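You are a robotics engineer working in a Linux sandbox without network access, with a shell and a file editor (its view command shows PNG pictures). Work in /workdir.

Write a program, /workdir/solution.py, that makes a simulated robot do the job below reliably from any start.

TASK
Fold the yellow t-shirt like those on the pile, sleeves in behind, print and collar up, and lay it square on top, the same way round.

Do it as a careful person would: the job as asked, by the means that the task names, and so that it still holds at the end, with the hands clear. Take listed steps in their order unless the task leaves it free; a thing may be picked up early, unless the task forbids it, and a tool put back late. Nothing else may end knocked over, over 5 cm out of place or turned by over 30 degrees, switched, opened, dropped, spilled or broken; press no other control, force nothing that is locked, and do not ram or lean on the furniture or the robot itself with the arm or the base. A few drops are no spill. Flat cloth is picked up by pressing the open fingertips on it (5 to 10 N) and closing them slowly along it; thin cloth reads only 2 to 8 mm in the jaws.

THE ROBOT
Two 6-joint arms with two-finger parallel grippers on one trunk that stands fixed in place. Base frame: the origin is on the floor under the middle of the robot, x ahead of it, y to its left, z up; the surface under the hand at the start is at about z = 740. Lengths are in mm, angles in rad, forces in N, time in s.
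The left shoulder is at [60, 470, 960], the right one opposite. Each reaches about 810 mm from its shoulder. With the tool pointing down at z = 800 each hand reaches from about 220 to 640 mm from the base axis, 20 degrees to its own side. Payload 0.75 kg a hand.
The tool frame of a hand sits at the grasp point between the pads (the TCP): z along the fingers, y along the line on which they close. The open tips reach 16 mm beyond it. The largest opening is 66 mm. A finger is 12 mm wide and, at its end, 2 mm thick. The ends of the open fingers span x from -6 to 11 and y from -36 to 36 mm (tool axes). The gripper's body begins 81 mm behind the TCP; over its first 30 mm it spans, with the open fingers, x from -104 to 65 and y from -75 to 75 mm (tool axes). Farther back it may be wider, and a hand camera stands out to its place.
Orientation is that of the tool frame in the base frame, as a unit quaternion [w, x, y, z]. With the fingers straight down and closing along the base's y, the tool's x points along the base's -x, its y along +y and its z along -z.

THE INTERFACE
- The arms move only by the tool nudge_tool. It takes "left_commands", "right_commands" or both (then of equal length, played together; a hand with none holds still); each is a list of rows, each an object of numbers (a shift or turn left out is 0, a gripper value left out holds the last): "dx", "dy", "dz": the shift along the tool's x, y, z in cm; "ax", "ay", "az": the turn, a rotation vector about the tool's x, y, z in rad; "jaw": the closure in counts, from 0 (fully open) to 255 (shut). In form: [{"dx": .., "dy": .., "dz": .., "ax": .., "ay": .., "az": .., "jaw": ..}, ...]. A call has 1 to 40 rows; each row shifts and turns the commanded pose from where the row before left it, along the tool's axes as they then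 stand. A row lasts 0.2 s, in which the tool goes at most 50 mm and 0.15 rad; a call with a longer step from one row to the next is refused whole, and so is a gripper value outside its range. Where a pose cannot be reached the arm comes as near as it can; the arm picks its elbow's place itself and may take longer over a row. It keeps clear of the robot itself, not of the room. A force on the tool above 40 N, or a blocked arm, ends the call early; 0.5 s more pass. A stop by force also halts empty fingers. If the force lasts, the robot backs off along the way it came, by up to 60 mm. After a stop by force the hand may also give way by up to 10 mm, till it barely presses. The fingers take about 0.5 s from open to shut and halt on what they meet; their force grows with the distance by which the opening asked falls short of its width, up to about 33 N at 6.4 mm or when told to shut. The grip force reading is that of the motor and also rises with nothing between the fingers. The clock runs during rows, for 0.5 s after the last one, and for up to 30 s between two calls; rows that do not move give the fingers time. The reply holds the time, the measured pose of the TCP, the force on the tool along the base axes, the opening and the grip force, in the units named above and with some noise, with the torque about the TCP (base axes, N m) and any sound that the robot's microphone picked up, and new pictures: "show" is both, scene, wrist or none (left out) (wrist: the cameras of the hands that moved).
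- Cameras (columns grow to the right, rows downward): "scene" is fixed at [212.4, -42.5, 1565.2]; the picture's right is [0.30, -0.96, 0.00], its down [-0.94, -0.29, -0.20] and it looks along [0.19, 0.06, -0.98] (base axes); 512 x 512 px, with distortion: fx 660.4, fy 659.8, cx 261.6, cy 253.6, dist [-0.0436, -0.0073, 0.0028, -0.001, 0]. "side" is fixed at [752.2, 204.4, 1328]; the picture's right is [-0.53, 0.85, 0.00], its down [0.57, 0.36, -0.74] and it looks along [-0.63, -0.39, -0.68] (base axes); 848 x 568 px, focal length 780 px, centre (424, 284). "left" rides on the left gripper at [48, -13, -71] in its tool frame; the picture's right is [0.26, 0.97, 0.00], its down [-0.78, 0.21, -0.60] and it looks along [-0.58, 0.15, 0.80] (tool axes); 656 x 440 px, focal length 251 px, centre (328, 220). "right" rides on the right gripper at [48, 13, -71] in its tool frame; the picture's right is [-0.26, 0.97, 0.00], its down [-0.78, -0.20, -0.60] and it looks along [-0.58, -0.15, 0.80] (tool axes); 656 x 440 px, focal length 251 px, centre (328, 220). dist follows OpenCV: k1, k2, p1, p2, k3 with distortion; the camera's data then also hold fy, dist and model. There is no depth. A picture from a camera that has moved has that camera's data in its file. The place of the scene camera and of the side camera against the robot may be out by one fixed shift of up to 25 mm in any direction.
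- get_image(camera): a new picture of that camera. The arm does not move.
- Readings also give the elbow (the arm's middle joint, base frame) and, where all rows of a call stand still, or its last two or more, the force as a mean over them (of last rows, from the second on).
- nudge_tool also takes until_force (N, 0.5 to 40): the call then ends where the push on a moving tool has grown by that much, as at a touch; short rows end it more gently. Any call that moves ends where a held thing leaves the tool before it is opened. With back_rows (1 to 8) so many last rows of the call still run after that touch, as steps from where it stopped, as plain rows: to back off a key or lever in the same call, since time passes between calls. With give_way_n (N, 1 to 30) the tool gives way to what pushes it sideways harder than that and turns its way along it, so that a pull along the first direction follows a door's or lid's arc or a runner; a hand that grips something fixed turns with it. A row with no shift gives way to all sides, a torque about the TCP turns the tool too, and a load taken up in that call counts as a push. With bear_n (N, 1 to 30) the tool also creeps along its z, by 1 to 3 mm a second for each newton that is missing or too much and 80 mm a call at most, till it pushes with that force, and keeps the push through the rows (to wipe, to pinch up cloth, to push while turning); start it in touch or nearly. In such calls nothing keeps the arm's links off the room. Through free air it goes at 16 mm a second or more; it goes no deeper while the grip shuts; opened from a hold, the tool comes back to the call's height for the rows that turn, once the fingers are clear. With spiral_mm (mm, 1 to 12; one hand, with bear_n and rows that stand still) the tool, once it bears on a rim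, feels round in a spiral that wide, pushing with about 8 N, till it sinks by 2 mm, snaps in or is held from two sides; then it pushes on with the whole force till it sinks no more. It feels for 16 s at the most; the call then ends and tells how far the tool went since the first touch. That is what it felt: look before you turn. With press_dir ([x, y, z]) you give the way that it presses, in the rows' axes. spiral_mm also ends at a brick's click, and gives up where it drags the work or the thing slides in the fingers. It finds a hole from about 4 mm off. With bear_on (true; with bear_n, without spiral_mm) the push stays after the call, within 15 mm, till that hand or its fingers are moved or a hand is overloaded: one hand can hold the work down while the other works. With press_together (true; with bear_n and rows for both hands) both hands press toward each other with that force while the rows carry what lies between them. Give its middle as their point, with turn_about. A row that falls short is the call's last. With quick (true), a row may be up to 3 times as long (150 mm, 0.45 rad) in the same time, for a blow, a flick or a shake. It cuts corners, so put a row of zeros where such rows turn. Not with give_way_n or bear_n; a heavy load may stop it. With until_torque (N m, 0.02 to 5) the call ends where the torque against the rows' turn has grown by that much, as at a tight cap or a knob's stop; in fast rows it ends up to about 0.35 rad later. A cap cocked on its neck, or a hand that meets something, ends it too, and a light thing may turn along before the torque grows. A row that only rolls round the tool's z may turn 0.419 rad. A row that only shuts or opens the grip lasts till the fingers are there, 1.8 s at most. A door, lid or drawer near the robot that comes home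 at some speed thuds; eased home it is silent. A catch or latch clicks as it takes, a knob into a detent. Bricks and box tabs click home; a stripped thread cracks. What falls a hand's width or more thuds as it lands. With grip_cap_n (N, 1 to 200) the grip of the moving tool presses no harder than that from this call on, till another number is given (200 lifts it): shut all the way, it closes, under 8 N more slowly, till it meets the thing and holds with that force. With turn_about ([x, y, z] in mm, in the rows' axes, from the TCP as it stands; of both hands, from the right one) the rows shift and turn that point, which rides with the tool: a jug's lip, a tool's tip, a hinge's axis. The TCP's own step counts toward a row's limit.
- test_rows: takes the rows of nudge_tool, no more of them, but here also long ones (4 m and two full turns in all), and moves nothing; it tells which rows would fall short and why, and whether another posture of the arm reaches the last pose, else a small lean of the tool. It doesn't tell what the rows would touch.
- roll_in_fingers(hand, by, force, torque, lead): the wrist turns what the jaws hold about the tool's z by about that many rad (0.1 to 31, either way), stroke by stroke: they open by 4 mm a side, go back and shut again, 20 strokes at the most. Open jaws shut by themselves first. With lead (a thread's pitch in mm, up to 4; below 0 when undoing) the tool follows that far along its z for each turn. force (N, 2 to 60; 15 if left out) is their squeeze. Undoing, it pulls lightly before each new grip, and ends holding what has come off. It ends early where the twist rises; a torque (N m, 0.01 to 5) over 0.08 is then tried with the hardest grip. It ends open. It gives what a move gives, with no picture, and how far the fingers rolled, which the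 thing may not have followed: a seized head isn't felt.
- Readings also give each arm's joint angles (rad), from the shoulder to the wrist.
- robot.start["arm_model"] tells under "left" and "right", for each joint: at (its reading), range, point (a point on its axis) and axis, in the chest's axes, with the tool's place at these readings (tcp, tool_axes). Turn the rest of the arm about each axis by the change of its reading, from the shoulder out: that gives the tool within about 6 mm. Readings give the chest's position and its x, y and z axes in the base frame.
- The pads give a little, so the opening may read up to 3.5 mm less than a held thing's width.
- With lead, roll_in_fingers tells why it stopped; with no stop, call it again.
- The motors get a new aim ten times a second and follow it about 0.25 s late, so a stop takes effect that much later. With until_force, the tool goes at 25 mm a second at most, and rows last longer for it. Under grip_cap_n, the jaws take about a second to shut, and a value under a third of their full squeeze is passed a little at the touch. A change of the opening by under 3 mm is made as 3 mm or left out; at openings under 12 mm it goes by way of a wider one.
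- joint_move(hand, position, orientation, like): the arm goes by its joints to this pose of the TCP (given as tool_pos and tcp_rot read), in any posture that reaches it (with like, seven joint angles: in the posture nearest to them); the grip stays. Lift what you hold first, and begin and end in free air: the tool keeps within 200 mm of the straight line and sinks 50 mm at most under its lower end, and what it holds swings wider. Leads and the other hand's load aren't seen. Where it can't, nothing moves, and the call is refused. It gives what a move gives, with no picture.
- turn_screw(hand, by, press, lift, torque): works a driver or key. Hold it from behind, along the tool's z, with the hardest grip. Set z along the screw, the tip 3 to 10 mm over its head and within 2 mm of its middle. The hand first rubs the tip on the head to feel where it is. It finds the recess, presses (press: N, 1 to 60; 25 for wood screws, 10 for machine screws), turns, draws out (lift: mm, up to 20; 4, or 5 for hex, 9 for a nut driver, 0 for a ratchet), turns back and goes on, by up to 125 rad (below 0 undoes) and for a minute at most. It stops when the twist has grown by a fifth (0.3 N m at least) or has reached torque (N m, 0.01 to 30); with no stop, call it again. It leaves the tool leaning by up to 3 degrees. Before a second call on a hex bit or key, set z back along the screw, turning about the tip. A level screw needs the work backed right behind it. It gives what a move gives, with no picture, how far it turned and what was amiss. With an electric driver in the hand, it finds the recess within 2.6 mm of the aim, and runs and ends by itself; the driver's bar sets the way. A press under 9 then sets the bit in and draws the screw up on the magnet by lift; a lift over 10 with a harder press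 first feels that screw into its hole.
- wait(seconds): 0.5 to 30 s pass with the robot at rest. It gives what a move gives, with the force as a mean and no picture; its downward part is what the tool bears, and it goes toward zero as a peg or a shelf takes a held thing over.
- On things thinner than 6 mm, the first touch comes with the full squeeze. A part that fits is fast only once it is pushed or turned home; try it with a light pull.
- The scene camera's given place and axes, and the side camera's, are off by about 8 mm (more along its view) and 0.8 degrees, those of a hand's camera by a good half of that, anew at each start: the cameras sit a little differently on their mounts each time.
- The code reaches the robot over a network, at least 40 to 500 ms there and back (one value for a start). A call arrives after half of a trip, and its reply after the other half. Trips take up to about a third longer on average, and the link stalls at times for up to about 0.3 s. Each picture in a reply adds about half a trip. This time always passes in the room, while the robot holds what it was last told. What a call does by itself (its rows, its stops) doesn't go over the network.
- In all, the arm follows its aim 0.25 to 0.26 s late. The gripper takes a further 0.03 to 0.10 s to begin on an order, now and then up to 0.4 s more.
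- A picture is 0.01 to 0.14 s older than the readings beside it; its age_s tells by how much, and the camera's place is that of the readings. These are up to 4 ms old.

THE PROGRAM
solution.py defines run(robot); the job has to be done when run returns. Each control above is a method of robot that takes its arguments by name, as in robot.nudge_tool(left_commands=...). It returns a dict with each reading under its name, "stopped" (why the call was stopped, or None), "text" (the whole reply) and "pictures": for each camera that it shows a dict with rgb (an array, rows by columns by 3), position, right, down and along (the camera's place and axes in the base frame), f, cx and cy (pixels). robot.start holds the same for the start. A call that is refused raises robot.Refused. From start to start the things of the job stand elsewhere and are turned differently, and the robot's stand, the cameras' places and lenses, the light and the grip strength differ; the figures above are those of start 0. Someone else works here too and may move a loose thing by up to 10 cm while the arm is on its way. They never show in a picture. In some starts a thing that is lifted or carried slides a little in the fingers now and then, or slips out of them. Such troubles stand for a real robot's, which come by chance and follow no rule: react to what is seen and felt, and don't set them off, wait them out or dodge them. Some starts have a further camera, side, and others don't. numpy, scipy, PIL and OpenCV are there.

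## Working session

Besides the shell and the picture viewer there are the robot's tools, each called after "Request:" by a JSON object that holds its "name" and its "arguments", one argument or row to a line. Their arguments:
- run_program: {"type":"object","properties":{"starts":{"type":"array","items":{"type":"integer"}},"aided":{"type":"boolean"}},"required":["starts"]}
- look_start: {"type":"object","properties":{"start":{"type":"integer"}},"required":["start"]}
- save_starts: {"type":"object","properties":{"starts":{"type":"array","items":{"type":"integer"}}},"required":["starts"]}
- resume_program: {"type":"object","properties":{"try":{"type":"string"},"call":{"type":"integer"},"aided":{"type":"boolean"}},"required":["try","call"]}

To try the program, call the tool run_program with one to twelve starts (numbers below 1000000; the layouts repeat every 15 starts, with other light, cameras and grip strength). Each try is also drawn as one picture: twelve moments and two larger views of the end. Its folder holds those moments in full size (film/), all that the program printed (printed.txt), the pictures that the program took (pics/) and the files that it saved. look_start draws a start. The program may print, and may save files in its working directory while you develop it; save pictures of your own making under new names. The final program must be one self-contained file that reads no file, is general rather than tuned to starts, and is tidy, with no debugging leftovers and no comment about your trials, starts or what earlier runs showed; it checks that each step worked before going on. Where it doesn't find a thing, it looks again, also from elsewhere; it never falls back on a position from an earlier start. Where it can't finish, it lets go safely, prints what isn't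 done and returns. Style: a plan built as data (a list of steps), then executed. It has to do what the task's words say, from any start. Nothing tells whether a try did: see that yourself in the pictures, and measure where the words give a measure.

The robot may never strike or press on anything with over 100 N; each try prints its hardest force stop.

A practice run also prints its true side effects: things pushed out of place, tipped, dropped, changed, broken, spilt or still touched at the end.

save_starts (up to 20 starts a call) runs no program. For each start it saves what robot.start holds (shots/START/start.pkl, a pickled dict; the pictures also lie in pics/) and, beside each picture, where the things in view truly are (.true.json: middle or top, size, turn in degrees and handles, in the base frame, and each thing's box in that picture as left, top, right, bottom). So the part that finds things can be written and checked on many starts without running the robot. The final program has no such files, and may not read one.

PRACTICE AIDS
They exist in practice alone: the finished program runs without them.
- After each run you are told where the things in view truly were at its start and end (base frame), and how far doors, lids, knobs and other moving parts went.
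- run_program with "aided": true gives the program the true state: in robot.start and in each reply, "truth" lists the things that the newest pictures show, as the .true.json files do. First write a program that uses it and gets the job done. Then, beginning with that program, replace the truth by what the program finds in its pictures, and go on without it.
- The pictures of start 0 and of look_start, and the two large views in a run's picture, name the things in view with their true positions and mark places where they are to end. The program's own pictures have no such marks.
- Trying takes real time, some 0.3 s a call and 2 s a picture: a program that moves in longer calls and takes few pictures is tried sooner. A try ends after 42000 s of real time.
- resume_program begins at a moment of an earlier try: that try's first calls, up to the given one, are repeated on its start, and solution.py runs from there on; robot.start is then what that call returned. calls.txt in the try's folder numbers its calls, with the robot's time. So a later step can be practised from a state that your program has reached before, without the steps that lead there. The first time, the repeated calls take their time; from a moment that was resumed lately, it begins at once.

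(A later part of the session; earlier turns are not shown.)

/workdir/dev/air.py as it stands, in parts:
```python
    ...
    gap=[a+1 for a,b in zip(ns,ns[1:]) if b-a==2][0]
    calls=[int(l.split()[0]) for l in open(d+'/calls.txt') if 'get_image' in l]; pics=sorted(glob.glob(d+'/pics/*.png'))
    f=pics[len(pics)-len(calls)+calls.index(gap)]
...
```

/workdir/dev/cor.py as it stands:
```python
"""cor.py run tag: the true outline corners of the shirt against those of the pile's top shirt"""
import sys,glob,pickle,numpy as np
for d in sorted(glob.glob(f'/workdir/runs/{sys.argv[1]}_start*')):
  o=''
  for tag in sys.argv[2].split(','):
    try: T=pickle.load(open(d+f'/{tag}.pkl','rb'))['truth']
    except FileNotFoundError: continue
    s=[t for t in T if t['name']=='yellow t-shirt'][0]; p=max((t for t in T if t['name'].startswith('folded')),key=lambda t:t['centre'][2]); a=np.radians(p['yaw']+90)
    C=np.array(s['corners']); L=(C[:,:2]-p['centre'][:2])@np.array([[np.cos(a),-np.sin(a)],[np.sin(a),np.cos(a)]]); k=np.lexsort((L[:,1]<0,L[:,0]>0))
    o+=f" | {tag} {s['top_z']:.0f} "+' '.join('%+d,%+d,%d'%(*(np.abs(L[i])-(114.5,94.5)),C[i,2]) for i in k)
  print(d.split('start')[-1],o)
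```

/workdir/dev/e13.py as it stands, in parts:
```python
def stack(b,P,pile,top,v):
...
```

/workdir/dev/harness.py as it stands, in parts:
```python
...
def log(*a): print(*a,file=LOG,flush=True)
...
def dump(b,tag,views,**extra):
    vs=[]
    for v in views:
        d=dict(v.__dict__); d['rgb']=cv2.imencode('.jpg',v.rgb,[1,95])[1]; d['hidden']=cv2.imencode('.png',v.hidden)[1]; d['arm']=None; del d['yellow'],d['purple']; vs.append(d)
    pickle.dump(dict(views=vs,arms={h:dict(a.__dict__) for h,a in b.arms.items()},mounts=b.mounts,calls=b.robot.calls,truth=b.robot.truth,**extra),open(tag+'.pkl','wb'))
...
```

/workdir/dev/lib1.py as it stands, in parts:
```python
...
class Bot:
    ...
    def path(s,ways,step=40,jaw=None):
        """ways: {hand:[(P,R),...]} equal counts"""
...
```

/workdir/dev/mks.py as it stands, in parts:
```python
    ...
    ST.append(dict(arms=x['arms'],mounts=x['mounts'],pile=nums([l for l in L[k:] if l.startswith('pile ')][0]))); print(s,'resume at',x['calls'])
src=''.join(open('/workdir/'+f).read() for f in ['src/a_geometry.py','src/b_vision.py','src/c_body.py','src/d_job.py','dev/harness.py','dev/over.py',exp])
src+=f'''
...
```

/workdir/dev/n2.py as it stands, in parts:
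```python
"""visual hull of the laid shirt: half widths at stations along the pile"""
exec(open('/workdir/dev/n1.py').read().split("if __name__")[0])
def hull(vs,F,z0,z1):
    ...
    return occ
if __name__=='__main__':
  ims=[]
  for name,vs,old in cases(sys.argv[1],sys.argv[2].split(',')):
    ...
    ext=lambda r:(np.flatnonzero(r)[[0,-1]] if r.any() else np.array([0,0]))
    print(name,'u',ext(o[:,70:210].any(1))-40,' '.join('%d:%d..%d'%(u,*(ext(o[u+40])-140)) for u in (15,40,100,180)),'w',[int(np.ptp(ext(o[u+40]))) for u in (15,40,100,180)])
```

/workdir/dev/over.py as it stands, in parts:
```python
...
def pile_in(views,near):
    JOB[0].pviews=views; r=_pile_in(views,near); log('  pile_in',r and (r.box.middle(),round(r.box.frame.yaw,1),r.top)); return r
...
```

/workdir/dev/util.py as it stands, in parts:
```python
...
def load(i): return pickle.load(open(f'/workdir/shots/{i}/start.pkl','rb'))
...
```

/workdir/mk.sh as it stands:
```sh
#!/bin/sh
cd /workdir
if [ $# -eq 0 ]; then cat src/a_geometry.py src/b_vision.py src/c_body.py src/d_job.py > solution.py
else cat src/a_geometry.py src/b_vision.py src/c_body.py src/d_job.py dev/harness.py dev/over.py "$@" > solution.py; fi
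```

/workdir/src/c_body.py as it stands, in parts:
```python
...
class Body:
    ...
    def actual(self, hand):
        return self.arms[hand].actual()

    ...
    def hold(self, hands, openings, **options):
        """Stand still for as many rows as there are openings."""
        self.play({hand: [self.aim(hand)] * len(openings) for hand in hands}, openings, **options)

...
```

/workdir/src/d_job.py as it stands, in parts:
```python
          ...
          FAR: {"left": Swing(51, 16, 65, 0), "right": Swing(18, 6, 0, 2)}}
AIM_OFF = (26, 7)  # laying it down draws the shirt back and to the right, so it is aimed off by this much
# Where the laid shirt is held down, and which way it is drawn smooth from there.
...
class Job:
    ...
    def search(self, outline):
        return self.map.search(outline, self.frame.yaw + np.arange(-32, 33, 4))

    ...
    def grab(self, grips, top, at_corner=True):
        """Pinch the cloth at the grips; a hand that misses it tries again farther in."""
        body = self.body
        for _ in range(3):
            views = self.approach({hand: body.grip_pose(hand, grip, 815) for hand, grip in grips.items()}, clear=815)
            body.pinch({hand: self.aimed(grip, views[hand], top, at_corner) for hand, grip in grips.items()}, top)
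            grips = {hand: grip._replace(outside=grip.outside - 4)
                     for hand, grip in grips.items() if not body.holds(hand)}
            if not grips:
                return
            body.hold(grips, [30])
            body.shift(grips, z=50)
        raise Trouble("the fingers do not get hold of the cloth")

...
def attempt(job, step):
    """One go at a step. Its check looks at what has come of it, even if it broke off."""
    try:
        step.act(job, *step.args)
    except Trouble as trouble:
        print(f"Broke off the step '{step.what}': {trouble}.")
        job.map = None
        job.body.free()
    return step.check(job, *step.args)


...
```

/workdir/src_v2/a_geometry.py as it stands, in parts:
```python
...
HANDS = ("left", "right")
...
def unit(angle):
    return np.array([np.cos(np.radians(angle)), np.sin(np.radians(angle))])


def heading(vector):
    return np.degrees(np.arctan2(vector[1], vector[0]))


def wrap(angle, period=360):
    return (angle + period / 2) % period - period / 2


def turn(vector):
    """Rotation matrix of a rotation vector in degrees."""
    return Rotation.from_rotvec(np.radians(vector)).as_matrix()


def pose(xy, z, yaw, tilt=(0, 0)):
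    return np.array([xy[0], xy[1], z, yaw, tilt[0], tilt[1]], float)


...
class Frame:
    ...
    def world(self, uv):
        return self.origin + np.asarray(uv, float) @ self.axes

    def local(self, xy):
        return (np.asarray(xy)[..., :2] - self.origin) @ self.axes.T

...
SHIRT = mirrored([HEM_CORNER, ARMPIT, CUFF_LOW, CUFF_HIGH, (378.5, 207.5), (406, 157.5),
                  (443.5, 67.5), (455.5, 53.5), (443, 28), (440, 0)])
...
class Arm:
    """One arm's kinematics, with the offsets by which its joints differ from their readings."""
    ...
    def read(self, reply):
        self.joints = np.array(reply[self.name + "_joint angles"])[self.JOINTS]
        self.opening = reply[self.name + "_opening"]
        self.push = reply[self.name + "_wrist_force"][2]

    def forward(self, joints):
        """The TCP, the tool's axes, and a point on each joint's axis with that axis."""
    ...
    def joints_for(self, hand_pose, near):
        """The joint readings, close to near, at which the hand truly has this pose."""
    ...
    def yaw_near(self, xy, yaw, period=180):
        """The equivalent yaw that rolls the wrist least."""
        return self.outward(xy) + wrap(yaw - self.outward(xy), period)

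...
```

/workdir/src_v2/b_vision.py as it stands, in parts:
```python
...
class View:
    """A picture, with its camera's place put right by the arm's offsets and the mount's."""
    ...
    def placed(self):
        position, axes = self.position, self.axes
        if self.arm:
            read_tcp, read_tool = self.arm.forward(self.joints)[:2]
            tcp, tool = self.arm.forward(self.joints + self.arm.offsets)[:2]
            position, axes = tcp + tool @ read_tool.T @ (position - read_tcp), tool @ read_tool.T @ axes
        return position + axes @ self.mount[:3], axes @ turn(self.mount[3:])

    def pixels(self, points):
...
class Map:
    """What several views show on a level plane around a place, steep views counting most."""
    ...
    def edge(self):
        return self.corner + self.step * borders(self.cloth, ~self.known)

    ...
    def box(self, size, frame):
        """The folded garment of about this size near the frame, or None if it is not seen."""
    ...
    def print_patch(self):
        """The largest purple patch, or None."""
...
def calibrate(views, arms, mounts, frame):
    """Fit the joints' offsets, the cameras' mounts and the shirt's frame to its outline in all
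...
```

View /workdir/tmp/m.png

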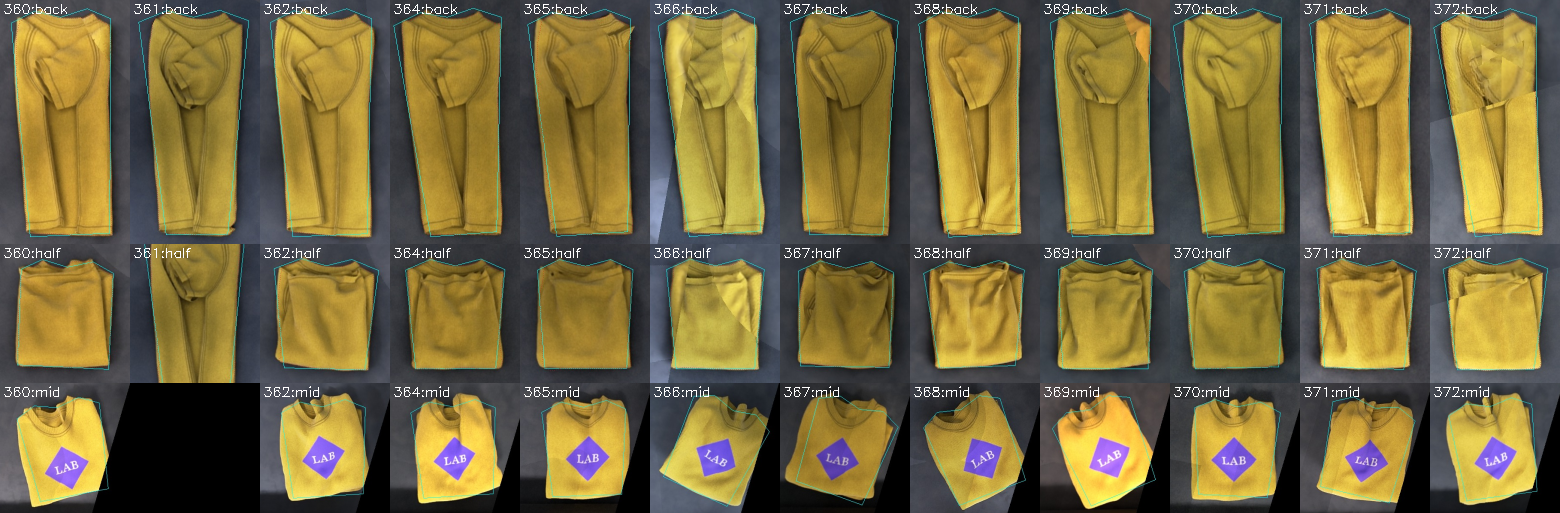

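```bash
cd /workdir; cat > dev/hem.py <<'E'
import re,sys,glob,numpy as np
np.set_printoptions(precision=1,suppress=True,linewidth=200)
nums=lambda s:list(map(float,re.findall(r'-?\d+\.?\d*',s)))
A=[]
for run in sys.argv[1:]:
  for d in sorted(glob.glob(f'/workdir/runs/{run}_start*')):
    L=open(d+'/log.txt').read().split('\n')
    if 'STEP pile2' not in L: continue
    i=L.index('STEP half'); j=next(k for k in range(i,len(L)) if L[k].startswith('CHECK')); S=L[i:j]
    ch=[l for l in L[:i] if l.startswith('CHECK back')][-1]; box=nums(ch[ch.rindex('['):]); half=max((box[1]-box[2])/2-20,66)
    loc=[nums(l) for l in S if l.startswith('half local')]; pin=[l for l in S if '>pinch l' in l]; lg=[l for l in S if 'let_go l' in l]
    n=[nums(p) for p in pin[-1].split('>pinch l')[1].split('|')]; m=[nums(p) for p in lg[0].split('let_go l')[1].split('|')]
    if len(n)<2: continue
    T=lambda t:(lambda l:np.array(eval(l[l.index('} [[')+2:])))([l for l in L if l.startswith(f'TRUTH {t} ')][-1])
    tz=lambda t:float(re.search(r'top_z.: (\d+)',[l for l in L if l.startswith(f'TRUTH {t} ')][-1])[1])
    h=T('half'); A.append([int(run),int(d.split('start')[-1]),*box,2*half,loc[0][1],loc[1][1],n[0][1]-n[1][1],m[0][1]-m[1][1],n[0][-1],n[1][-1],h[0,0],h[1,0],h[4,0],tz('half'),tz('end')])
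A=np.array(A); print(' '.join('%5s'%x for x in 'run st len wid flare nom locL locR dpin dlet oL oR hu0 hu1 nu zh ze'.split()))
for run in np.unique(A[:,0]):
    k=A[:,0]==run
    if run>=34:
        for r in A[k]: print(' '.join('%5.0f'%x for x in r))
    print(' '.join('%5.0f'%x for x in A[k].mean(0)),'<- mean')
E
python3 dev/hem.py 031 032 033 034 035
```

```text
  run    st   len   wid flare   nom  locL  locR  dpin  dlet    oL    oR   hu0   hu1    nu    zh    ze
   31   306   450   179     2   139     5     3   127   144     4     4   212   195   202   779   850 <- mean
   32   321   450   181     8   136     7     2   125   139     4     5   209   194   204   779   854 <- mean
   33   337   449   179     2   139     4     3   125   143     4     4   208   192   204   781   853 <- mean
   34   345   451   176    -6   142     5     0   132   145     4     6   212   203   200   783   876
   34   346   447   182    15   132     7     1   124   134     4     5   200   181   198   783   847
   34   347   451   177     5   132     7     2   122   136     5     5   208   199   207   778   851
   34   348   451   183    -0   144    -1     3   128   149     5     4   216   209   201   779   866
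   34   349   453   185    13   132    11     4   122   133     4     3   205   195   202   777   850
   34   350   446   181     2   138    10     1   133   139     2     4   215   193   211   776   857
   34   351   446   169    -9   138     5     2   125   143     4     5   209   198   203   783   844
   34   353   452   183     1   142     4     6   126   143     4     4   211   206   200   782   859
   34   355   451   182    -7   150     2     6   126   155     2     4   215   204   200   776   849
   34   357   453   176    -8   144     9     3   139   145     2     4   215   172   208   778   855
   34   358   449   181    -6   147     1     5   127   149     4     4   213   196   205   776   846
   34   359   448   181    -5   146    -7     7   118   157     5     3   210   201   208   778   844
   34   352   450   180    -0   140     4     3   127   144     4     4   211   196   204   779   854 <- mean
   35   360   451   179    19   132     3    -0   122   138     4     5   215   194   208   773   850
   35   362   453   176    27   132     9    -2   131   134     2     4   194   170   211   787   848
   35   364   450   174    42   132    12    -1   141   133     2     2   185   171   213   779   850
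   35   365   448   174    32   132     9    -2   131   135     2     4   196   184   215   780   841
   35   366   447   168    26   132    13    -3   136   136     2     3   184   172   214   780   852
   35   367   449   181    34   132    12    -6   139   135     2     2   183   192   202   786   875
   35   368   451   167    32   132     6    -2   133   134     2     2   199   177   204   780   844
   35   369   452   177    23   132    10    -9   140   135     2     3   189   167   213   782   849
   35   370   449   181    35   132     9    -4   136   135     2     3   193   164   213   780   844
   35   371   450   175    24   132     6    -1   128   137     3     3   189   168   206   781   844
   35   366   450   175    29   132     9    -3   134   135     2     3   193   176   210   781   850 <- mean
```

```bash
cd /workdir; python3 dev/sheet.py 035 mid 6 250; python3 dev/cor.py 035 end,mid
```

```text
360  | end 850 -14,+0,832 -27,-5,830 -18,-9,818 -12,-21,818 | mid 841 -1,+0,824 -10,-1,816 -34,+2,815 -21,-21,826
361 
362  | end 848 -9,-7,827 -34,+3,814 -21,+1,801 +9,-47,807 | mid 846 +0,-9,814 -29,+2,809 -21,+2,803 +6,-41,802
364  | end 850 -6,-8,827 -37,+9,826 -6,-49,818 +2,-44,804 | mid 847 +3,-11,812 -31,+13,809 -13,-23,814 +1,-40,805
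365  | end 841 -15,-5,819 -23,+9,820 -7,-26,806 +0,-15,806 | mid 837 -6,-6,821 -18,+10,810 -9,-26,807 -5,-10,808
366  | end 852 -31,-3,831 -27,+4,819 -14,-21,805 +0,-13,806 | mid 847 -20,-3,830 -22,+6,815 -12,-17,807 -5,-6,800
367  | end 875 -36,-70,840 -92,-11,823 -34,+21,806 +5,-45,812 | mid 839 -2,+0,814 -36,+1,818 -36,+23,800 -2,-40,814
368  | end 844 -2,-18,822 -26,+0,826 -21,-11,812 +2,-25,809 | mid 841 +2,-17,821 -18,-1,813 -26,-5,812 +0,-25,809
369  | end 849 -13,-7,823 -34,+4,832 -11,-19,803 +4,-36,807 | mid 847 -3,-5,816 -26,+7,815 -15,-15,803 +0,-29,806
370  | end 844 -4,-9,835 -33,+3,823 -26,+3,799 +0,-25,808 | mid 842 +5,-8,820 -18,+0,814 -31,+7,800 -2,-22,810
371  | end 844 -5,-12,819 -27,+12,818 -14,-34,807 -1,-21,809 | mid 842 +0,-14,811 -20,+12,821 -55,-1,813 -2,-19,811
372  | end 846 -8,-5,824 -32,-21,818 -21,+2,801 +4,-30,800 | mid 844 +0,-8,811 -23,-8,810 -25,+4,801 +2,-29,801
```

View /workdir/tmp/m.png

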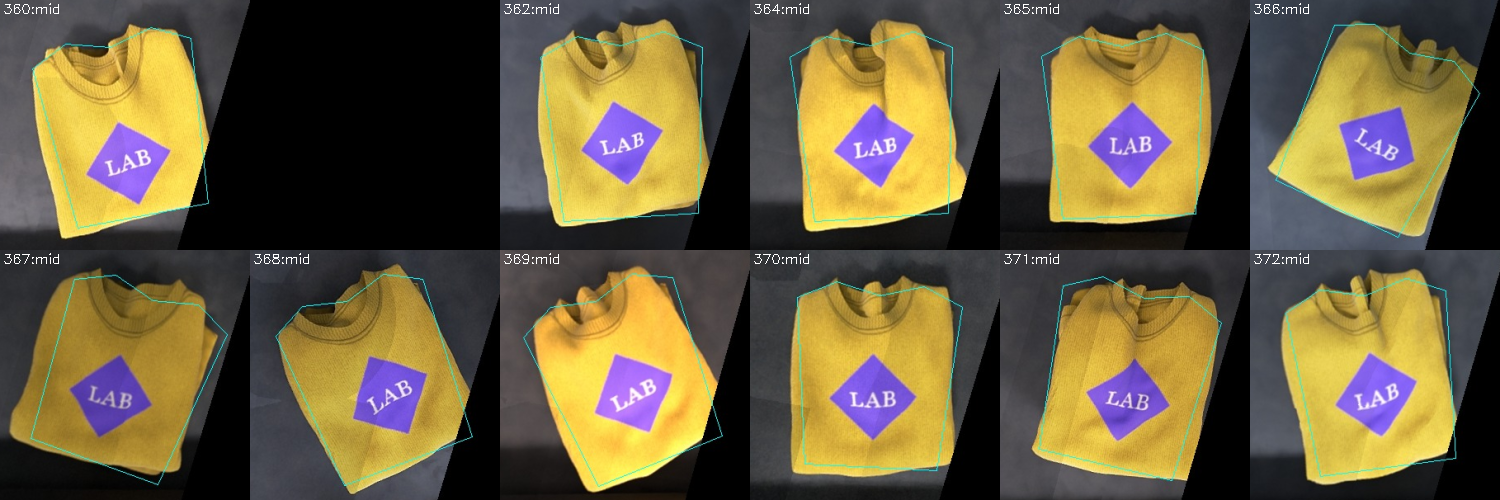

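```bash
cd /workdir; python3 - <<'E'
p='src/d_job.py'; s=open(p).read()
def rep(a,b):
    global s
    assert s.count(a)==1,a
    s=s.replace(a,b)
rep('AIM_OFF = (26, 7)','AIM_OFF = (24, 6)')
rep('''        """Pinch the cloth at the grips; a hand that misses it tries again farther in."""''',
'''        """Pinch the cloth at the grips. A hand that misses it tries again farther in, and then
        goes by the map for its place along the edge."""''')
rep('''            if not grips:
                return
            body.hold(grips, [30])
''','''            if not grips:
                return
            at_corner = False
            body.hold(grips, [30])
''')
open(p,'w').write(s)
E
ls runs/034_start345/pics | wc -l; ls runs/034_start345/pics | tail -8; cat runs/034_start345/pics/$(ls runs/034_start345/pics | grep 'right.json' | tail -1); tail -5 runs/034_start345/calls.txt | cut -c1-400; cat runs/034_start345/printed.txt | head; du -sh runs; df -h . | tail -1
```

```text
280
370_right.json
370_right.png
372_right.json
372_right.png
374_right.json
374_right.png
377_right.json
377_right.png
{"position": [440.0, -136.7, 931.5], "right": [0.9534, -0.2957, 0.0604], "down": [-0.2491, -0.6582, 0.7105], "along": [-0.1703, -0.6924, -0.7011], "f": 251.3, "cx": 328.0, "cy": 220.0, "age_s": 0.047}340 536.5 s nudge_tool
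341 537.4 s nudge_tool
342 538.5 s nudge_tool
343 540.0 s nudge_tool
344 545.3 s nudge_tool
9.4G	runs
/dev/vda        252G   12G   71G  14% /
```

```bash
cd /workdir; python3 - <<'E'
p='src/d_job.py'; s=open(p).read()
def rep(a,b):
    global s
    assert s.count(a)==1,a
    s=s.replace(a,b)
rep('''    except Trouble as trouble:
        print(f"Gave up: {trouble}. Not done: "''','''    except Exception as trouble:  # whatever it is, the hands still have to let go
        print(f"Gave up: {trouble}. Not done: "''')
open(p,'w').write(s)
E
./mk.sh; NW=6 timeout 500 python3 dev/fake.py 5 9 2>&1 | tail -12; python3 -m pyflakes solution.py 2>&1 | head; for w in $(grep -oP '^\s*def \K\w+|^[A-Z_]+(?= =)' solution.py | sort -u); do c=$(grep -cw $w solution.py); [ $c -lt 2 ] && echo unused $w; done; cp solution.py tmp/clean_a.py; wc -l solution.py
```

```text
5 time 383 warnings 4
    ('left', 'short', 7, ((570.0), (250.0), (820.0), (-120.0), (-0.0), (0.0)))
    ('right', 'short', 13, ((560.0), (-70.0), (770.0), (90.0), (-0.0), (20.0)))
    ('right', 'short', 8, ((550.0), (-70.0), (770.0), (90.0), (-0.0), (20.0)))
    ('right', 'short', 8, ((560.0), (-70.0), (780.0), (90.0), (0.0), (20.0)))
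9 time 381 warnings 4
    ('left', 'short', 7, ((570.0), (250.0), (820.0), (-120.0), (-0.0), (0.0)))
    ('right', 'short', 13, ((560.0), (-70.0), (770.0), (90.0), (-0.0), (20.0)))
    ('right', 'short', 8, ((550.0), (-70.0), (770.0), (90.0), (-0.0), (20.0)))
    ('right', 'short', 8, ((560.0), (-70.0), (780.0), (90.0), (0.0), (30.0)))
python3.13: No module named pyflakes
unused run
1229 solution.py
```

Request:
{"name": "run_program", "arguments": {
  "starts": [400,401,402,403,404,405,406,407,408,409,410,411]
}}

```text
start 400: the program ran to its end; ended at 566 s after 332 calls; force stops 0; side effects: none; picture: runs/036_start400/film.png
truly, at the start (base frame, mm): yellow t-shirt middle [447.0, 139.0, 742.0], its own corners (two of the hem, then the upper outer ends) [[228.0, -43.0, 742.0], [204.0, 289.0, 742.0], [543.0, 399.0, 743.0], [580.0, -104.0, 743.0]], the middle of its top edge [649.0, 154.0, 742.0], 100% lying open; folded yellow t-shirt middle [399.0, -294.0, 792.0], turned -95.0 degrees; folded yellow t-shirt middle [409.0, -300.0, 771.0], turned -94.0 degrees; folded yellow t-shirt middle [403.0, -296.0, 750.0], turned -96.0 degrees
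truly, at the end (base frame, mm): yellow t-shirt middle [386.0, -294.0, 816.0], its own corners (two of the hem, then the upper outer ends) [[489.0, -246.0, 806.0], [485.0, -331.0, 816.0], [398.0, -257.0, 823.0], [408.0, -334.0, 814.0]], the middle of its top edge [497.0, -292.0, 811.0], 27% lying open; folded yellow t-shirt middle [399.0, -294.0, 792.0], turned -95.0 degrees; folded yellow t-shirt middle [409.0, -300.0, 771.0], turned -94.0 degrees; folded yellow t-shirt middle [403.0, -296.0, 750.0], turned -96.0 degrees

start 401: the program ran to its end; ended at 526 s after 333 calls; force stops 0; side effects: none; picture: runs/036_start401/film.png
truly, at the start (base frame, mm): yellow t-shirt middle [459.0, 93.0, 742.0], its own corners (two of the hem, then the upper outer ends) [[229.0, -75.0, 742.0], [227.0, 258.0, 742.0], [572.0, 346.0, 743.0], [576.0, -159.0, 743.0]], the middle of its top edge [662.0, 94.0, 742.0], 100% lying open; folded yellow t-shirt middle [421.0, -396.0, 792.0], turned -105.0 degrees; folded yellow t-shirt middle [430.0, -405.0, 771.0], turned -103.0 degrees; folded yellow t-shirt middle [425.0, -396.0, 750.0], turned -106.0 degrees
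truly, at the end (base frame, mm): yellow t-shirt middle [416.0, -391.0, 813.0], its own corners (two of the hem, then the upper outer ends) [[540.0, -342.0, 805.0], [498.0, -529.0, 803.0], [458.0, -362.0, 824.0], [424.0, -432.0, 814.0]], the middle of its top edge [523.0, -415.0, 804.0], 31% lying open; folded yellow t-shirt middle [421.0, -396.0, 792.0], turned -105.0 degrees; folded yellow t-shirt middle [430.0, -405.0, 771.0], turned -103.0 degrees; folded yellow t-shirt middle [425.0, -396.0, 750.0], turned -106.0 degrees

start 402: the program ran to its end; ended at 487 s after 330 calls; force stops 0; side effects: none; picture: runs/036_start402/film.png
truly, at the start (base frame, mm): yellow t-shirt middle [437.0, 91.0, 742.0], its own corners (two of the hem, then the upper outer ends) [[192.0, -55.0, 742.0], [222.0, 277.0, 742.0], [574.0, 331.0, 743.0], [525.0, -169.0, 742.0]], the middle of its top edge [639.0, 72.0, 742.0], 100% lying open; folded yellow t-shirt middle [352.0, -350.0, 792.0], turned -84.0 degrees; folded yellow t-shirt middle [365.0, -345.0, 771.0], turned -83.0 degrees; folded yellow t-shirt middle [358.0, -342.0, 750.0], turned -86.0 degrees
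truly, at the end (base frame, mm): yellow t-shirt middle [337.0, -347.0, 815.0], its own corners (two of the hem, then the upper outer ends) [[442.0, -277.0, 815.0], [461.0, -367.0, 816.0], [360.0, -325.0, 828.0], [360.0, -384.0, 820.0]], the middle of its top edge [438.0, -317.0, 816.0], 27% lying open; folded yellow t-shirt middle [352.0, -350.0, 792.0], turned -84.0 degrees; folded yellow t-shirt middle [365.0, -345.0, 771.0], turned -83.0 degrees; folded yellow t-shirt middle [358.0, -342.0, 750.0], turned -86.0 degrees

start 403: the program ran to its end; ended at 560 s after 337 calls; force stops 0; side effects: none; picture: runs/036_start403/film.png
truly, at the start (base frame, mm): yellow t-shirt middle [431.0, 71.0, 742.0], its own corners (two of the hem, then the upper outer ends) [[184.0, -71.0, 742.0], [217.0, 260.0, 742.0], [570.0, 311.0, 743.0], [520.0, -191.0, 743.0]], the middle of its top edge [633.0, 51.0, 742.0], 100% lying open; folded yellow t-shirt middle [360.0, -326.0, 792.0], turned -75.0 degrees; folded yellow t-shirt middle [371.0, -323.0, 771.0], turned -74.0 degrees; folded yellow t-shirt middle [364.0, -317.0, 750.0], turned -77.0 degrees
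truly, at the end (base frame, mm): yellow t-shirt middle [354.0, -327.0, 813.0], its own corners (two of the hem, then the upper outer ends) [[430.0, -228.0, 808.0], [478.0, -349.0, 810.0], [364.0, -280.0, 819.0], [391.0, -362.0, 810.0]], the middle of its top edge [459.0, -282.0, 812.0], 30% lying open; folded yellow t-shirt middle [359.0, -326.0, 792.0], turned -75.0 degrees; folded yellow t-shirt middle [371.0, -323.0, 771.0], turned -74.0 degrees; folded yellow t-shirt middle [364.0, -317.0, 750.0], turned -77.0 degrees

start 404: the program ran to its end; ended at 492 s after 331 calls; force stops 0; side effects: none; picture: runs/036_start404/film.png
truly, at the start (base frame, mm): yellow t-shirt middle [462.0, 153.0, 742.0], its own corners (two of the hem, then the upper outer ends) [[276.0, -63.0, 742.0], [198.0, 261.0, 742.0], [515.0, 425.0, 743.0], [632.0, -65.0, 743.0]], the middle of its top edge [659.0, 201.0, 742.0], 100% lying open; folded yellow t-shirt middle [461.0, -300.0, 792.0], turned -97.0 degrees; folded yellow t-shirt middle [471.0, -308.0, 771.0], turned -96.0 degrees; folded yellow t-shirt middle [465.0, -303.0, 750.0], turned -99.0 degrees
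truly, at the end (base frame, mm): yellow t-shirt middle [446.0, -303.0, 815.0], its own corners (two of the hem, then the upper outer ends) [[571.0, -232.0, 818.0], [559.0, -368.0, 815.0], [470.0, -264.0, 816.0], [460.0, -344.0, 814.0]], the middle of its top edge [555.0, -312.0, 811.0], 28% lying open; folded yellow t-shirt middle [461.0, -300.0, 792.0], turned -97.0 degrees; folded yellow t-shirt middle [471.0, -308.0, 771.0], turned -96.0 degrees; folded yellow t-shirt middle [465.0, -303.0, 750.0], turned -99.0 degrees

start 405: the program ran to its end; ended at 522 s after 330 calls; force stops 0; side effects: none; picture: runs/036_start405/film.png
truly, at the start (base frame, mm): yellow t-shirt middle [450.0, 47.0, 742.0], its own corners (two of the hem, then the upper outer ends) [[217.0, -118.0, 742.0], [220.0, 215.0, 742.0], [567.0, 298.0, 743.0], [563.0, -207.0, 743.0]], the middle of its top edge [653.0, 45.0, 742.0], 100% lying open; folded yellow t-shirt middle [393.0, -441.0, 792.0], turned -79.0 degrees; folded yellow t-shirt middle [405.0, -435.0, 771.0], turned -78.0 degrees; folded yellow t-shirt middle [398.0, -431.0, 750.0], turned -81.0 degrees
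truly, at the end (base frame, mm): yellow t-shirt middle [379.0, -440.0, 814.0], its own corners (two of the hem, then the upper outer ends) [[461.0, -379.0, 809.0], [500.0, -438.0, 809.0], [377.0, -396.0, 824.0], [411.0, -481.0, 812.0]], the middle of its top edge [486.0, -407.0, 804.0], 27% lying open; folded yellow t-shirt middle [393.0, -441.0, 792.0], turned -79.0 degrees; folded yellow t-shirt middle [405.0, -435.0, 771.0], turned -78.0 degrees; folded yellow t-shirt middle [398.0, -431.0, 750.0], turned -81.0 degrees

start 406: the program ran to its end; ended at 537 s after 363 calls; force stops 0; side effects: none; picture: runs/036_start406/film.png
truly, at the start (base frame, mm): yellow t-shirt middle [427.0, -38.0, 742.0], its own corners (two of the hem, then the upper outer ends) [[200.0, -210.0, 742.0], [192.0, 123.0, 742.0], [536.0, 217.0, 743.0], [548.0, -288.0, 743.0]], the middle of its top edge [630.0, -33.0, 742.0], 100% lying open; folded yellow t-shirt middle [373.0, -454.0, 792.0], turned -113.0 degrees; folded yellow t-shirt middle [380.0, -459.0, 771.0], turned -112.0 degrees; folded yellow t-shirt middle [376.0, -449.0, 750.0], turned -114.0 degrees
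truly, at the end (base frame, mm): yellow t-shirt middle [368.0, -442.0, 815.0], its own corners (two of the hem, then the upper outer ends) [[467.0, -446.0, 807.0], [435.0, -559.0, 804.0], [400.0, -415.0, 824.0], [354.0, -490.0, 822.0]], the middle of its top edge [475.0, -473.0, 804.0], 29% lying open; folded yellow t-shirt middle [373.0, -454.0, 792.0], turned -113.0 degrees; folded yellow t-shirt middle [380.0, -459.0, 771.0], turned -112.0 degrees; folded yellow t-shirt middle [376.0, -449.0, 750.0], turned -114.0 degrees

start 407: the program ran to its end; ended at 491 s after 335 calls; force stops 0; side effects: none; picture: runs/036_start407/film.png
truly, at the start (base frame, mm): yellow t-shirt middle [441.0, -33.0, 742.0], its own corners (two of the hem, then the upper outer ends) [[199.0, -184.0, 742.0], [221.0, 148.0, 742.0], [573.0, 210.0, 743.0], [539.0, -293.0, 743.0]], the middle of its top edge [643.0, -47.0, 742.0], 100% lying open; folded yellow t-shirt middle [368.0, -488.0, 792.0], turned -88.0 degrees; folded yellow t-shirt middle [381.0, -487.0, 771.0], turned -87.0 degrees; folded yellow t-shirt middle [373.0, -484.0, 750.0], turned -89.0 degrees
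truly, at the end (base frame, mm): yellow t-shirt middle [360.0, -488.0, 814.0], its own corners (two of the hem, then the upper outer ends) [[467.0, -395.0, 783.0], [453.0, -532.0, 810.0], [382.0, -450.0, 826.0], [381.0, -535.0, 815.0]], the middle of its top edge [473.0, -477.0, 804.0], 30% lying open; folded yellow t-shirt middle [368.0, -488.0, 792.0], turned -88.0 degrees; folded yellow t-shirt middle [381.0, -487.0, 771.0], turned -87.0 degrees; folded yellow t-shirt middle [373.0, -484.0, 750.0], turned -89.0 degrees

start 408: the program ran to its end; ended at 529 s after 334 calls; force stops 0; side effects: none; picture: runs/036_start408/film.png
truly, at the start (base frame, mm): yellow t-shirt middle [462.0, 153.0, 742.0], its own corners (two of the hem, then the upper outer ends) [[279.0, -65.0, 742.0], [196.0, 257.0, 742.0], [511.0, 426.0, 743.0], [636.0, -63.0, 743.0]], the middle of its top edge [658.0, 204.0, 742.0], 100% lying open; folded yellow t-shirt middle [412.0, -341.0, 792.0], turned -100.0 degrees; folded yellow t-shirt middle [421.0, -351.0, 771.0], turned -99.0 degrees; folded yellow t-shirt middle [416.0, -345.0, 750.0], turned -101.0 degrees
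truly, at the end (base frame, mm): yellow t-shirt middle [401.0, -334.0, 815.0], its own corners (two of the hem, then the upper outer ends) [[506.0, -307.0, 812.0], [515.0, -399.0, 815.0], [410.0, -296.0, 825.0], [411.0, -375.0, 807.0]], the middle of its top edge [508.0, -353.0, 826.0], 26% lying open; folded yellow t-shirt middle [412.0, -341.0, 792.0], turned -100.0 degrees; folded yellow t-shirt middle [421.0, -351.0, 771.0], turned -99.0 degrees; folded yellow t-shirt middle [416.0, -345.0, 750.0], turned -101.0 degrees

start 409: the program ran to its end; ended at 452 s after 330 calls; force stops 0; side effects: none; picture: runs/036_start409/film.png
truly, at the start (base frame, mm): yellow t-shirt middle [470.0, 106.0, 742.0], its own corners (two of the hem, then the upper outer ends) [[233.0, -53.0, 742.0], [244.0, 280.0, 742.0], [593.0, 354.0, 743.0], [576.0, -150.0, 743.0]], the middle of its top edge [673.0, 99.0, 742.0], 100% lying open; folded yellow t-shirt middle [351.0, -304.0, 792.0], turned -88.0 degrees; folded yellow t-shirt middle [364.0, -303.0, 771.0], turned -87.0 degrees; folded yellow t-shirt middle [357.0, -300.0, 750.0], turned -89.0 degrees
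truly, at the end (base frame, mm): yellow t-shirt middle [345.0, -313.0, 816.0], its own corners (two of the hem, then the upper outer ends) [[450.0, -243.0, 812.0], [436.0, -375.0, 808.0], [370.0, -291.0, 830.0], [370.0, -346.0, 807.0]], the middle of its top edge [456.0, -319.0, 822.0], 27% lying open; folded yellow t-shirt middle [351.0, -304.0, 792.0], turned -88.0 degrees; folded yellow t-shirt middle [364.0, -303.0, 771.0], turned -87.0 degrees; folded yellow t-shirt middle [357.0, -300.0, 750.0], turned -89.0 degrees

start 410: the program ran to its end; ended at 504 s after 334 calls; force stops 0; side effects: none; picture: runs/036_start410/film.png
truly, at the start (base frame, mm): yellow t-shirt middle [414.0, -38.0, 742.0], its own corners (two of the hem, then the upper outer ends) [[180.0, -201.0, 742.0], [185.0, 132.0, 742.0], [533.0, 212.0, 743.0], [525.0, -292.0, 743.0]], the middle of its top edge [617.0, -42.0, 742.0], 100% lying open; folded yellow t-shirt middle [323.0, -476.0, 792.0], turned -89.0 degrees; folded yellow t-shirt middle [336.0, -476.0, 771.0], turned -88.0 degrees; folded yellow t-shirt middle [328.0, -472.0, 750.0], turned -90.0 degrees
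truly, at the end (base frame, mm): yellow t-shirt middle [308.0, -474.0, 814.0], its own corners (two of the hem, then the upper outer ends) [[410.0, -431.0, 812.0], [413.0, -503.0, 814.0], [341.0, -447.0, 813.0], [326.0, -516.0, 815.0]], the middle of its top edge [420.0, -459.0, 828.0], 28% lying open; folded yellow t-shirt middle [323.0, -476.0, 792.0], turned -89.0 degrees; folded yellow t-shirt middle [336.0, -476.0, 771.0], turned -88.0 degrees; folded yellow t-shirt middle [328.0, -472.0, 750.0], turned -90.0 degrees

start 411: the program ran to its end; ended at 464 s after 340 calls; force stops 0; side effects: none; picture: runs/036_start411/film.png
truly, at the start (base frame, mm): yellow t-shirt middle [427.0, -68.0, 742.0], its own corners (two of the hem, then the upper outer ends) [[196.0, -235.0, 742.0], [195.0, 98.0, 742.0], [542.0, 185.0, 743.0], [542.0, -320.0, 743.0]], the middle of its top edge [630.0, -68.0, 742.0], 100% lying open; folded yellow t-shirt middle [437.0, -528.0, 792.0], turned -115.0 degrees; folded yellow t-shirt middle [444.0, -531.0, 771.0], turned -114.0 degrees; folded yellow t-shirt middle [440.0, -522.0, 750.0], turned -117.0 degrees
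truly, at the end (base frame, mm): yellow t-shirt middle [431.0, -526.0, 815.0], its own corners (two of the hem, then the upper outer ends) [[546.0, -529.0, 810.0], [506.0, -591.0, 813.0], [472.0, -514.0, 826.0], [438.0, -576.0, 812.0]], the middle of its top edge [535.0, -573.0, 806.0], 28% lying open; folded yellow t-shirt middle [437.0, -528.0, 792.0], turned -115.0 degrees; folded yellow t-shirt middle [444.0, -531.0, 771.0], turned -114.0 degrees; folded yellow t-shirt middle [440.0, -522.0, 750.0], turned -117.0 degrees
```

```bash
cd /workdir; ls runs/036_start401; ls runs/036_start401/pics | grep png | tr '\n' ' '; cat dev/util.py; ls shots | tr '\n' ' '; python3 - <<'E'
import pickle,numpy as np
for s in (0,1,5):
    d=pickle.load(open(f'/workdir/shots/{s}/start.pkl','rb')); print(d['chest position'],d['arm_model']['right']['point'][1],d['arm_model']['right']['tcp'])
E
```

```text
calls.txt
film
film.png
pics
printed.txt
solution.py
000_left.png 000_right.png 000_scene.png 000_side.png 002_left.png 003_right.png 004_scene.png 005_side.png 007_left.png 008_right.png 011_left.png 012_right.png 014_left.png 016_right.png 017_scene.png 018_side.png 020_left.png 021_right.png 024_left.png 025_right.png 028_left.png 029_right.png 031_left.png 032_right.png 035_left.png 036_right.png 040_right.png 043_right.png 045_right.png 048_right.png 050_right.png 053_right.png 055_right.png 058_left.png 059_right.png 060_scene.png 061_side.png 063_left.png 064_right.png 066_left.png 068_right.png 071_right.png 072_left.png 073_scene.png 092_left.png 093_right.png 094_scene.png 095_side.png 097_left.png 098_right.png 100_left.png 101_right.png 104_left.png 105_right.png 106_scene.png 124_left.png 125_right.png 126_scene.png 127_side.png 129_left.png 130_right.png 132_left.png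 133_right.png 136_right.png 137_left.png 138_scene.png 150_left.png 151_right.png 152_scene.png 153_side.png 155_left.png 156_right.png 158_left.png 159_right.png 161_left.png 163_right.png 164_scene.png 183_left.png 184_right.png 185_scene.png 186_side.png 188_left.png 189_right.png 191_left.png 192_right.png 194_right.png 195_left.png 197_scene.png 212_left.png 213_right.png 214_scene.png 215_side.png 217_left.png 218_right.png 220_left.png 221_right.png 223_left.png 224_right.png 225_scene.png 243_left.png 245_right.png 246_scene.png 247_side.png 249_left.png 250_right.png 252_left.png 253_right.png 256_right.png 259_right.png 261_right.png 263_right.png 265_right.png 268_right.png 270_right.png 273_right.png 274_scene.png 289_right.png 302_right.png 304_right.png 306_right.png 308_right.png 310_right.png 312_right.png 315_right.png 353_right.png 355_right.png 358_right.png 360_right.png 362_right.png 364_right.png 366_right.png import pickle, json, numpy as np, cv2, glob
def load(i): return pickle.load(open(f'/workdir/shots/{i}/start.pkl','rb'))
def truth(i):
    return json.load(open(f'/workdir/shots/{i}/pics/000_scene.true.json'))['things']
def project(c,P):
    P=np.asarray(P,float)
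    d=P-np.array(c['position'])
    z=d@np.array(c['along']); x=d@np.array(c['right'])/z; y=d@np.array(c['down'])/z
    if c.get('dist') is not None:
        k1,k2,p1,p2,k3=c['dist']; r2=x*x+y*y; g=1+k1*r2+k2*r2*r2+k3*r2**3
        x,y=x*g+2*p1*x*y+p2*(r2+2*x*x), y*g+p1*(r2+2*y*y)+2*p2*x*y
    u=c['cx']+c['f']*x; v=c['cy']+c.get('fy',c['f'])*y
    u=np.where(z>0,u,-1e4)
    return np.stack([u,v],-1)
def ortho(c,z=742,x0=100,x1=800,y0=-700,y1=500,s=1.0):
    xs=np.arange(x1,x0,-s); ys=np.arange(y1,y0,-s)
    Y,X=np.meshgrid(ys,xs)
    uv=project(c,np.stack([X,Y,np.full_like(X,z)],-1)).astype(np.float32)
    return cv2.remap(np.ascontiguousarray(c['rgb'][:,:,::-1]),uv[...,0],uv[...,1],cv2.INTER_LINEAR)
def grid(im,x0=100,x1=800,y0=-700,y1=500,s=1.0):
    for x in range(int(np.ceil(x0/100))*100,x1,100):
        r=int((x1-x)/s); cv2.line(im,(0,r),(im.shape[1],r),(255,255,255),1); cv2.putText(im,str(x),(2,r-2),0,0.4,(255,255,255),1)
    for y in range(int(np.ceil(y0/100))*100,y1,100):
        r=int((y1-y)/s); cv2.line(im,(r,0),(r,im.shape[0]),(255,255,255),1); cv2.putText(im,str(y),(r+2,10),0,0.4,(255,255,255),1)
    return im
0 1 10 11 12 13 14 2 3 4 5 6 7 8 9 [-0.1, 0.0, 960.1] [60.0, -470.0, 0.0] [361.6, -208.8, 62.9]
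[-0.1, -0.1, 959.8] [60.0, -470.0, 0.0] [311.8, -167.3, 105.4]
[-0.0, 0.1, 959.9] [60.0, -470.0, 0.0] [350.3, -227.7, 74.0]
```

```bash
cd /workdir; cat > dev/judge.py <<'E'
"""judge.py run: measure unaided tries from their own pictures (joints rebuilt from the cameras' places)"""
import sys,glob,json,pickle,os
exec(open('/workdir/dev/n2.py').read().split("if __name__=='__main__':\n  ims")[0])
sys.path.insert(0,'/workdir/dev'); import util
S0=util.load(0)
def rebuild(d):
    arms={h:Arm(h,S0) for h in HANDS}; cam={}
    for h,a in arms.items():
        p,R=a.forward(a.joints)[:2]; c=S0['pictures'][h]; cam[h]=(R.T@(c['position']-p),R.T@np.array([c['right'],c['down'],c['along']]).T)
    files=sorted(glob.glob(d+'/pics/*.png')); names=sorted({f.split('_')[-1][:-4] for f in files}); mounts={n:np.zeros(6) for n in names}
    def pic(f):
        c=json.load(open(f[:-3]+'json')); c['rgb']=cv2.imread(f)[:,:,::-1].copy(); return c
    def place(h,c):
        R=np.array([c['right'],c['down'],c['along']]).T@cam[h][1].T; R=Rotation.from_matrix(R).as_matrix(); p=c['position']-R@cam[h][0]; f=R[:,2]
        tilt=np.degrees(np.arccos(np.clip(-f[2],-1,1)))*unit(heading(f)); tip=p+16*f; a=arms[h]; o=a.offsets; a.offsets=np.zeros(6)
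        goal=pose(tip,tip[2],a.yaw_near(tip,heading(turn([-tilt[1],tilt[0],0])@-R[:,0]),360),tilt)
        for q in np.linspace(a.actual(),goal,8): a.joints=a.joints_for(q,a.joints)
        a.offsets=o
    files=[f for f in files if '/000_' not in f]; n=lambda f:f.split('_')[-1][:-4]; views=[]; k=0; pairs=0
    while pairs<9:
        group=[files[k],files[k+1]]; k+=2; pairs+=1
        while n(files[k]) not in HANDS: group.append(files[k]); k+=1
        P=[pic(f) for f in group]
        for f,c in zip(group[:2],P): place(n(f),c)
        views+=[View(n(f),c,arms,mounts[n(f)]) for f,c in zip(group,P)]
    first=views[:6+len(names)-2]
    fr,ag=calibrate(views,arms,mounts,Map(first,(440,40),460,step=4).search(SHIRT,range(-180,180,4)))
    place('left',dict(position=np.array(pic(files[0])['position']),**{k:pic(files[0])[k] for k in('right','down','along')}))
    def rv(fs):
        out=[]
        for f in fs: c=pic(f); place('right',c); out.append(View('right',c,{'right':arms['right']},mounts['right']))
        return out
    j=max(i for i,f in enumerate(files) if n(f)=='scene')
    before=rv(files[j-8:j-1]); after=rv(files[-7:]); return before,after,ag
def mosaic(views,F,z,r=150):
    t=np.arange(r,-r,-1.); V,U=np.meshgrid(t,t+114); P=np.dstack([F.world(np.stack([U,V],-1)),np.full(U.shape,z)]); best=np.zeros(U.shape); out=np.zeros(U.shape+(3,),np.uint8)
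    for v in views:
        px=v.pixels(P).astype(np.float32); ok=cv2.remap((1-v.hidden).astype(np.float32),px,None,1)>.99; d=v.placed()[0]-P
        w=ok*(d[...,2]/np.linalg.norm(d,axis=-1)); k=w>best; out[k]=cv2.remap(v.rgb,px,None,1)[k]; best=np.maximum(best,w)
    return out[:,:,::-1].copy()
def one(d):
    s=d.split('start')[-1]; before,after,ag=rebuild(d)
    patch=Map(before[:3],(400,-400),330,800).print_patch(); old=pile_in(before,patch.middle); new=pile_in(after,patch.middle); F=old.box.frame
    o=hull(after,F,old.top+18,old.top+26); lab=cv2.connectedComponents(o.astype(np.uint8))[1]; o=lab==lab[150,140]
    ext=lambda r:(np.flatnonzero(r)[[0,-1]] if r.any() else np.array([0,0])); U=ext(o.any(1))-40; Vv=ext(o.any(0))-140
    txt=f"{s} pile {old.box.length:.0f}x{old.box.width:.0f} shirt u {U} v {Vv} size {np.ptp(U)}x{np.ptp(Vv)} "+' '.join('%d:%d..%d'%(u,*(ext(o[u+40])-140)) for u in (30,110,190))+(' print %.2f off %s turn %.0f'%(new.patch.area/old.patch.area,F.local(new.patch.middle)-F.local(old.patch.middle),wrap(new.box.frame.yaw-F.yaw)) if new else ' None')
    im=mosaic(after,F,old.top+26); cv2.rectangle(im,(150-95,150-115),(150+95,150+114),(255,255,0),1); cv2.putText(im,s,(3,14),0,.5,(255,255,255),1)
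    pickle.dump((before,after,old),open(d+'/judge.pkl','wb')) if 0 else None
    return txt,im
if __name__=='__main__':
    from multiprocessing import Pool
    cv2.setNumThreads(1)
    ds=[d for r in sys.argv[1].split(',') for d in sorted(glob.glob(f'/workdir/runs/{r}_start*'))]
    with Pool(2) as p: R=p.map(one,ds)
    for t,_ in R: print(t)
    ims=[i for _,i in R]
    while len(ims)%4: ims.append(ims[0]*0)
    cv2.imwrite('/workdir/tmp/m.png',np.vstack([np.hstack(ims[k:k+4]) for k in range(0,len(ims),4)]))
E
time OMP_NUM_THREADS=1 python3 dev/judge.py 036
```

```text
400 pile 222x180 shirt u [ -5 224] v [-99  94] size 229x193 30:-96..92 110:-94..93 190:-84..82 print 1.00 off [ 6.5 -2.7] turn 1
401 pile 221x181 shirt u [  0 225] v [-110  104] size 225x214 30:-102..100 110:-105..103 190:-109..101 print 0.97 off [ 8.3 -1.4] turn -0
402 pile 222x179 shirt u [ -9 228] v [-100  104] size 237x204 30:-99..91 110:-91..103 190:-82..90 print 1.02 off [-4.1 -0.2] turn 6
403 pile 222x179 shirt u [ -4 234] v [-110  106] size 238x216 30:-104..90 110:-99..97 190:-88..105 print 1.01 off [12.5 -2.2] turn 7
404 pile 222x181 shirt u [ -7 229] v [-110   91] size 236x201 30:-109..87 110:-101..89 190:-96..89 print 0.98 off [ -2.5 -13.9] turn 3
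405 pile 221x179 shirt u [-10 235] v [-102  101] size 245x203 30:-101..84 110:-89..93 190:-80..100 print 0.95 off [ 3.7 -7.6] turn 8
406 pile 223x181 shirt u [  1 234] v [-103  106] size 233x209 30:-93..102 110:-103..106 190:-97..100 print 0.86 off [15.3 11.8] turn 1
407 pile 222x180 shirt u [ -2 224] v [-104  104] size 226x208 30:-103..92 110:-94..99 190:-94..97 print 1.00 off [14.4 -2.1] turn 5
408 pile 224x182 shirt u [ -4 231] v [-107  100] size 235x207 30:-105..99 110:-88..96 190:-71..83 print 0.98 off [ 2.8 -3.1] turn 4
409 pile 222x179 shirt u [ -2 225] v [-107   89] size 227x196 30:-106..87 110:-99..85 190:-98..76 print 0.89 off [12.8 -9.6] turn 1
410 pile 220x179 shirt u [ -6 220] v [-102  103] size 226x205 30:-99..102 110:-93..97 190:-90..85 print 0.99 off [3.4 3.4] turn 2
411 pile 221x179 shirt u [  4 219] v [-100   93] size 215x193 30:-100..92 110:-98..88 190:-95..88 print 0.98 off [14.1 -6.6] turn -1
real	0m29.473s
user	0m55.571s
sys	0m0.364s
```

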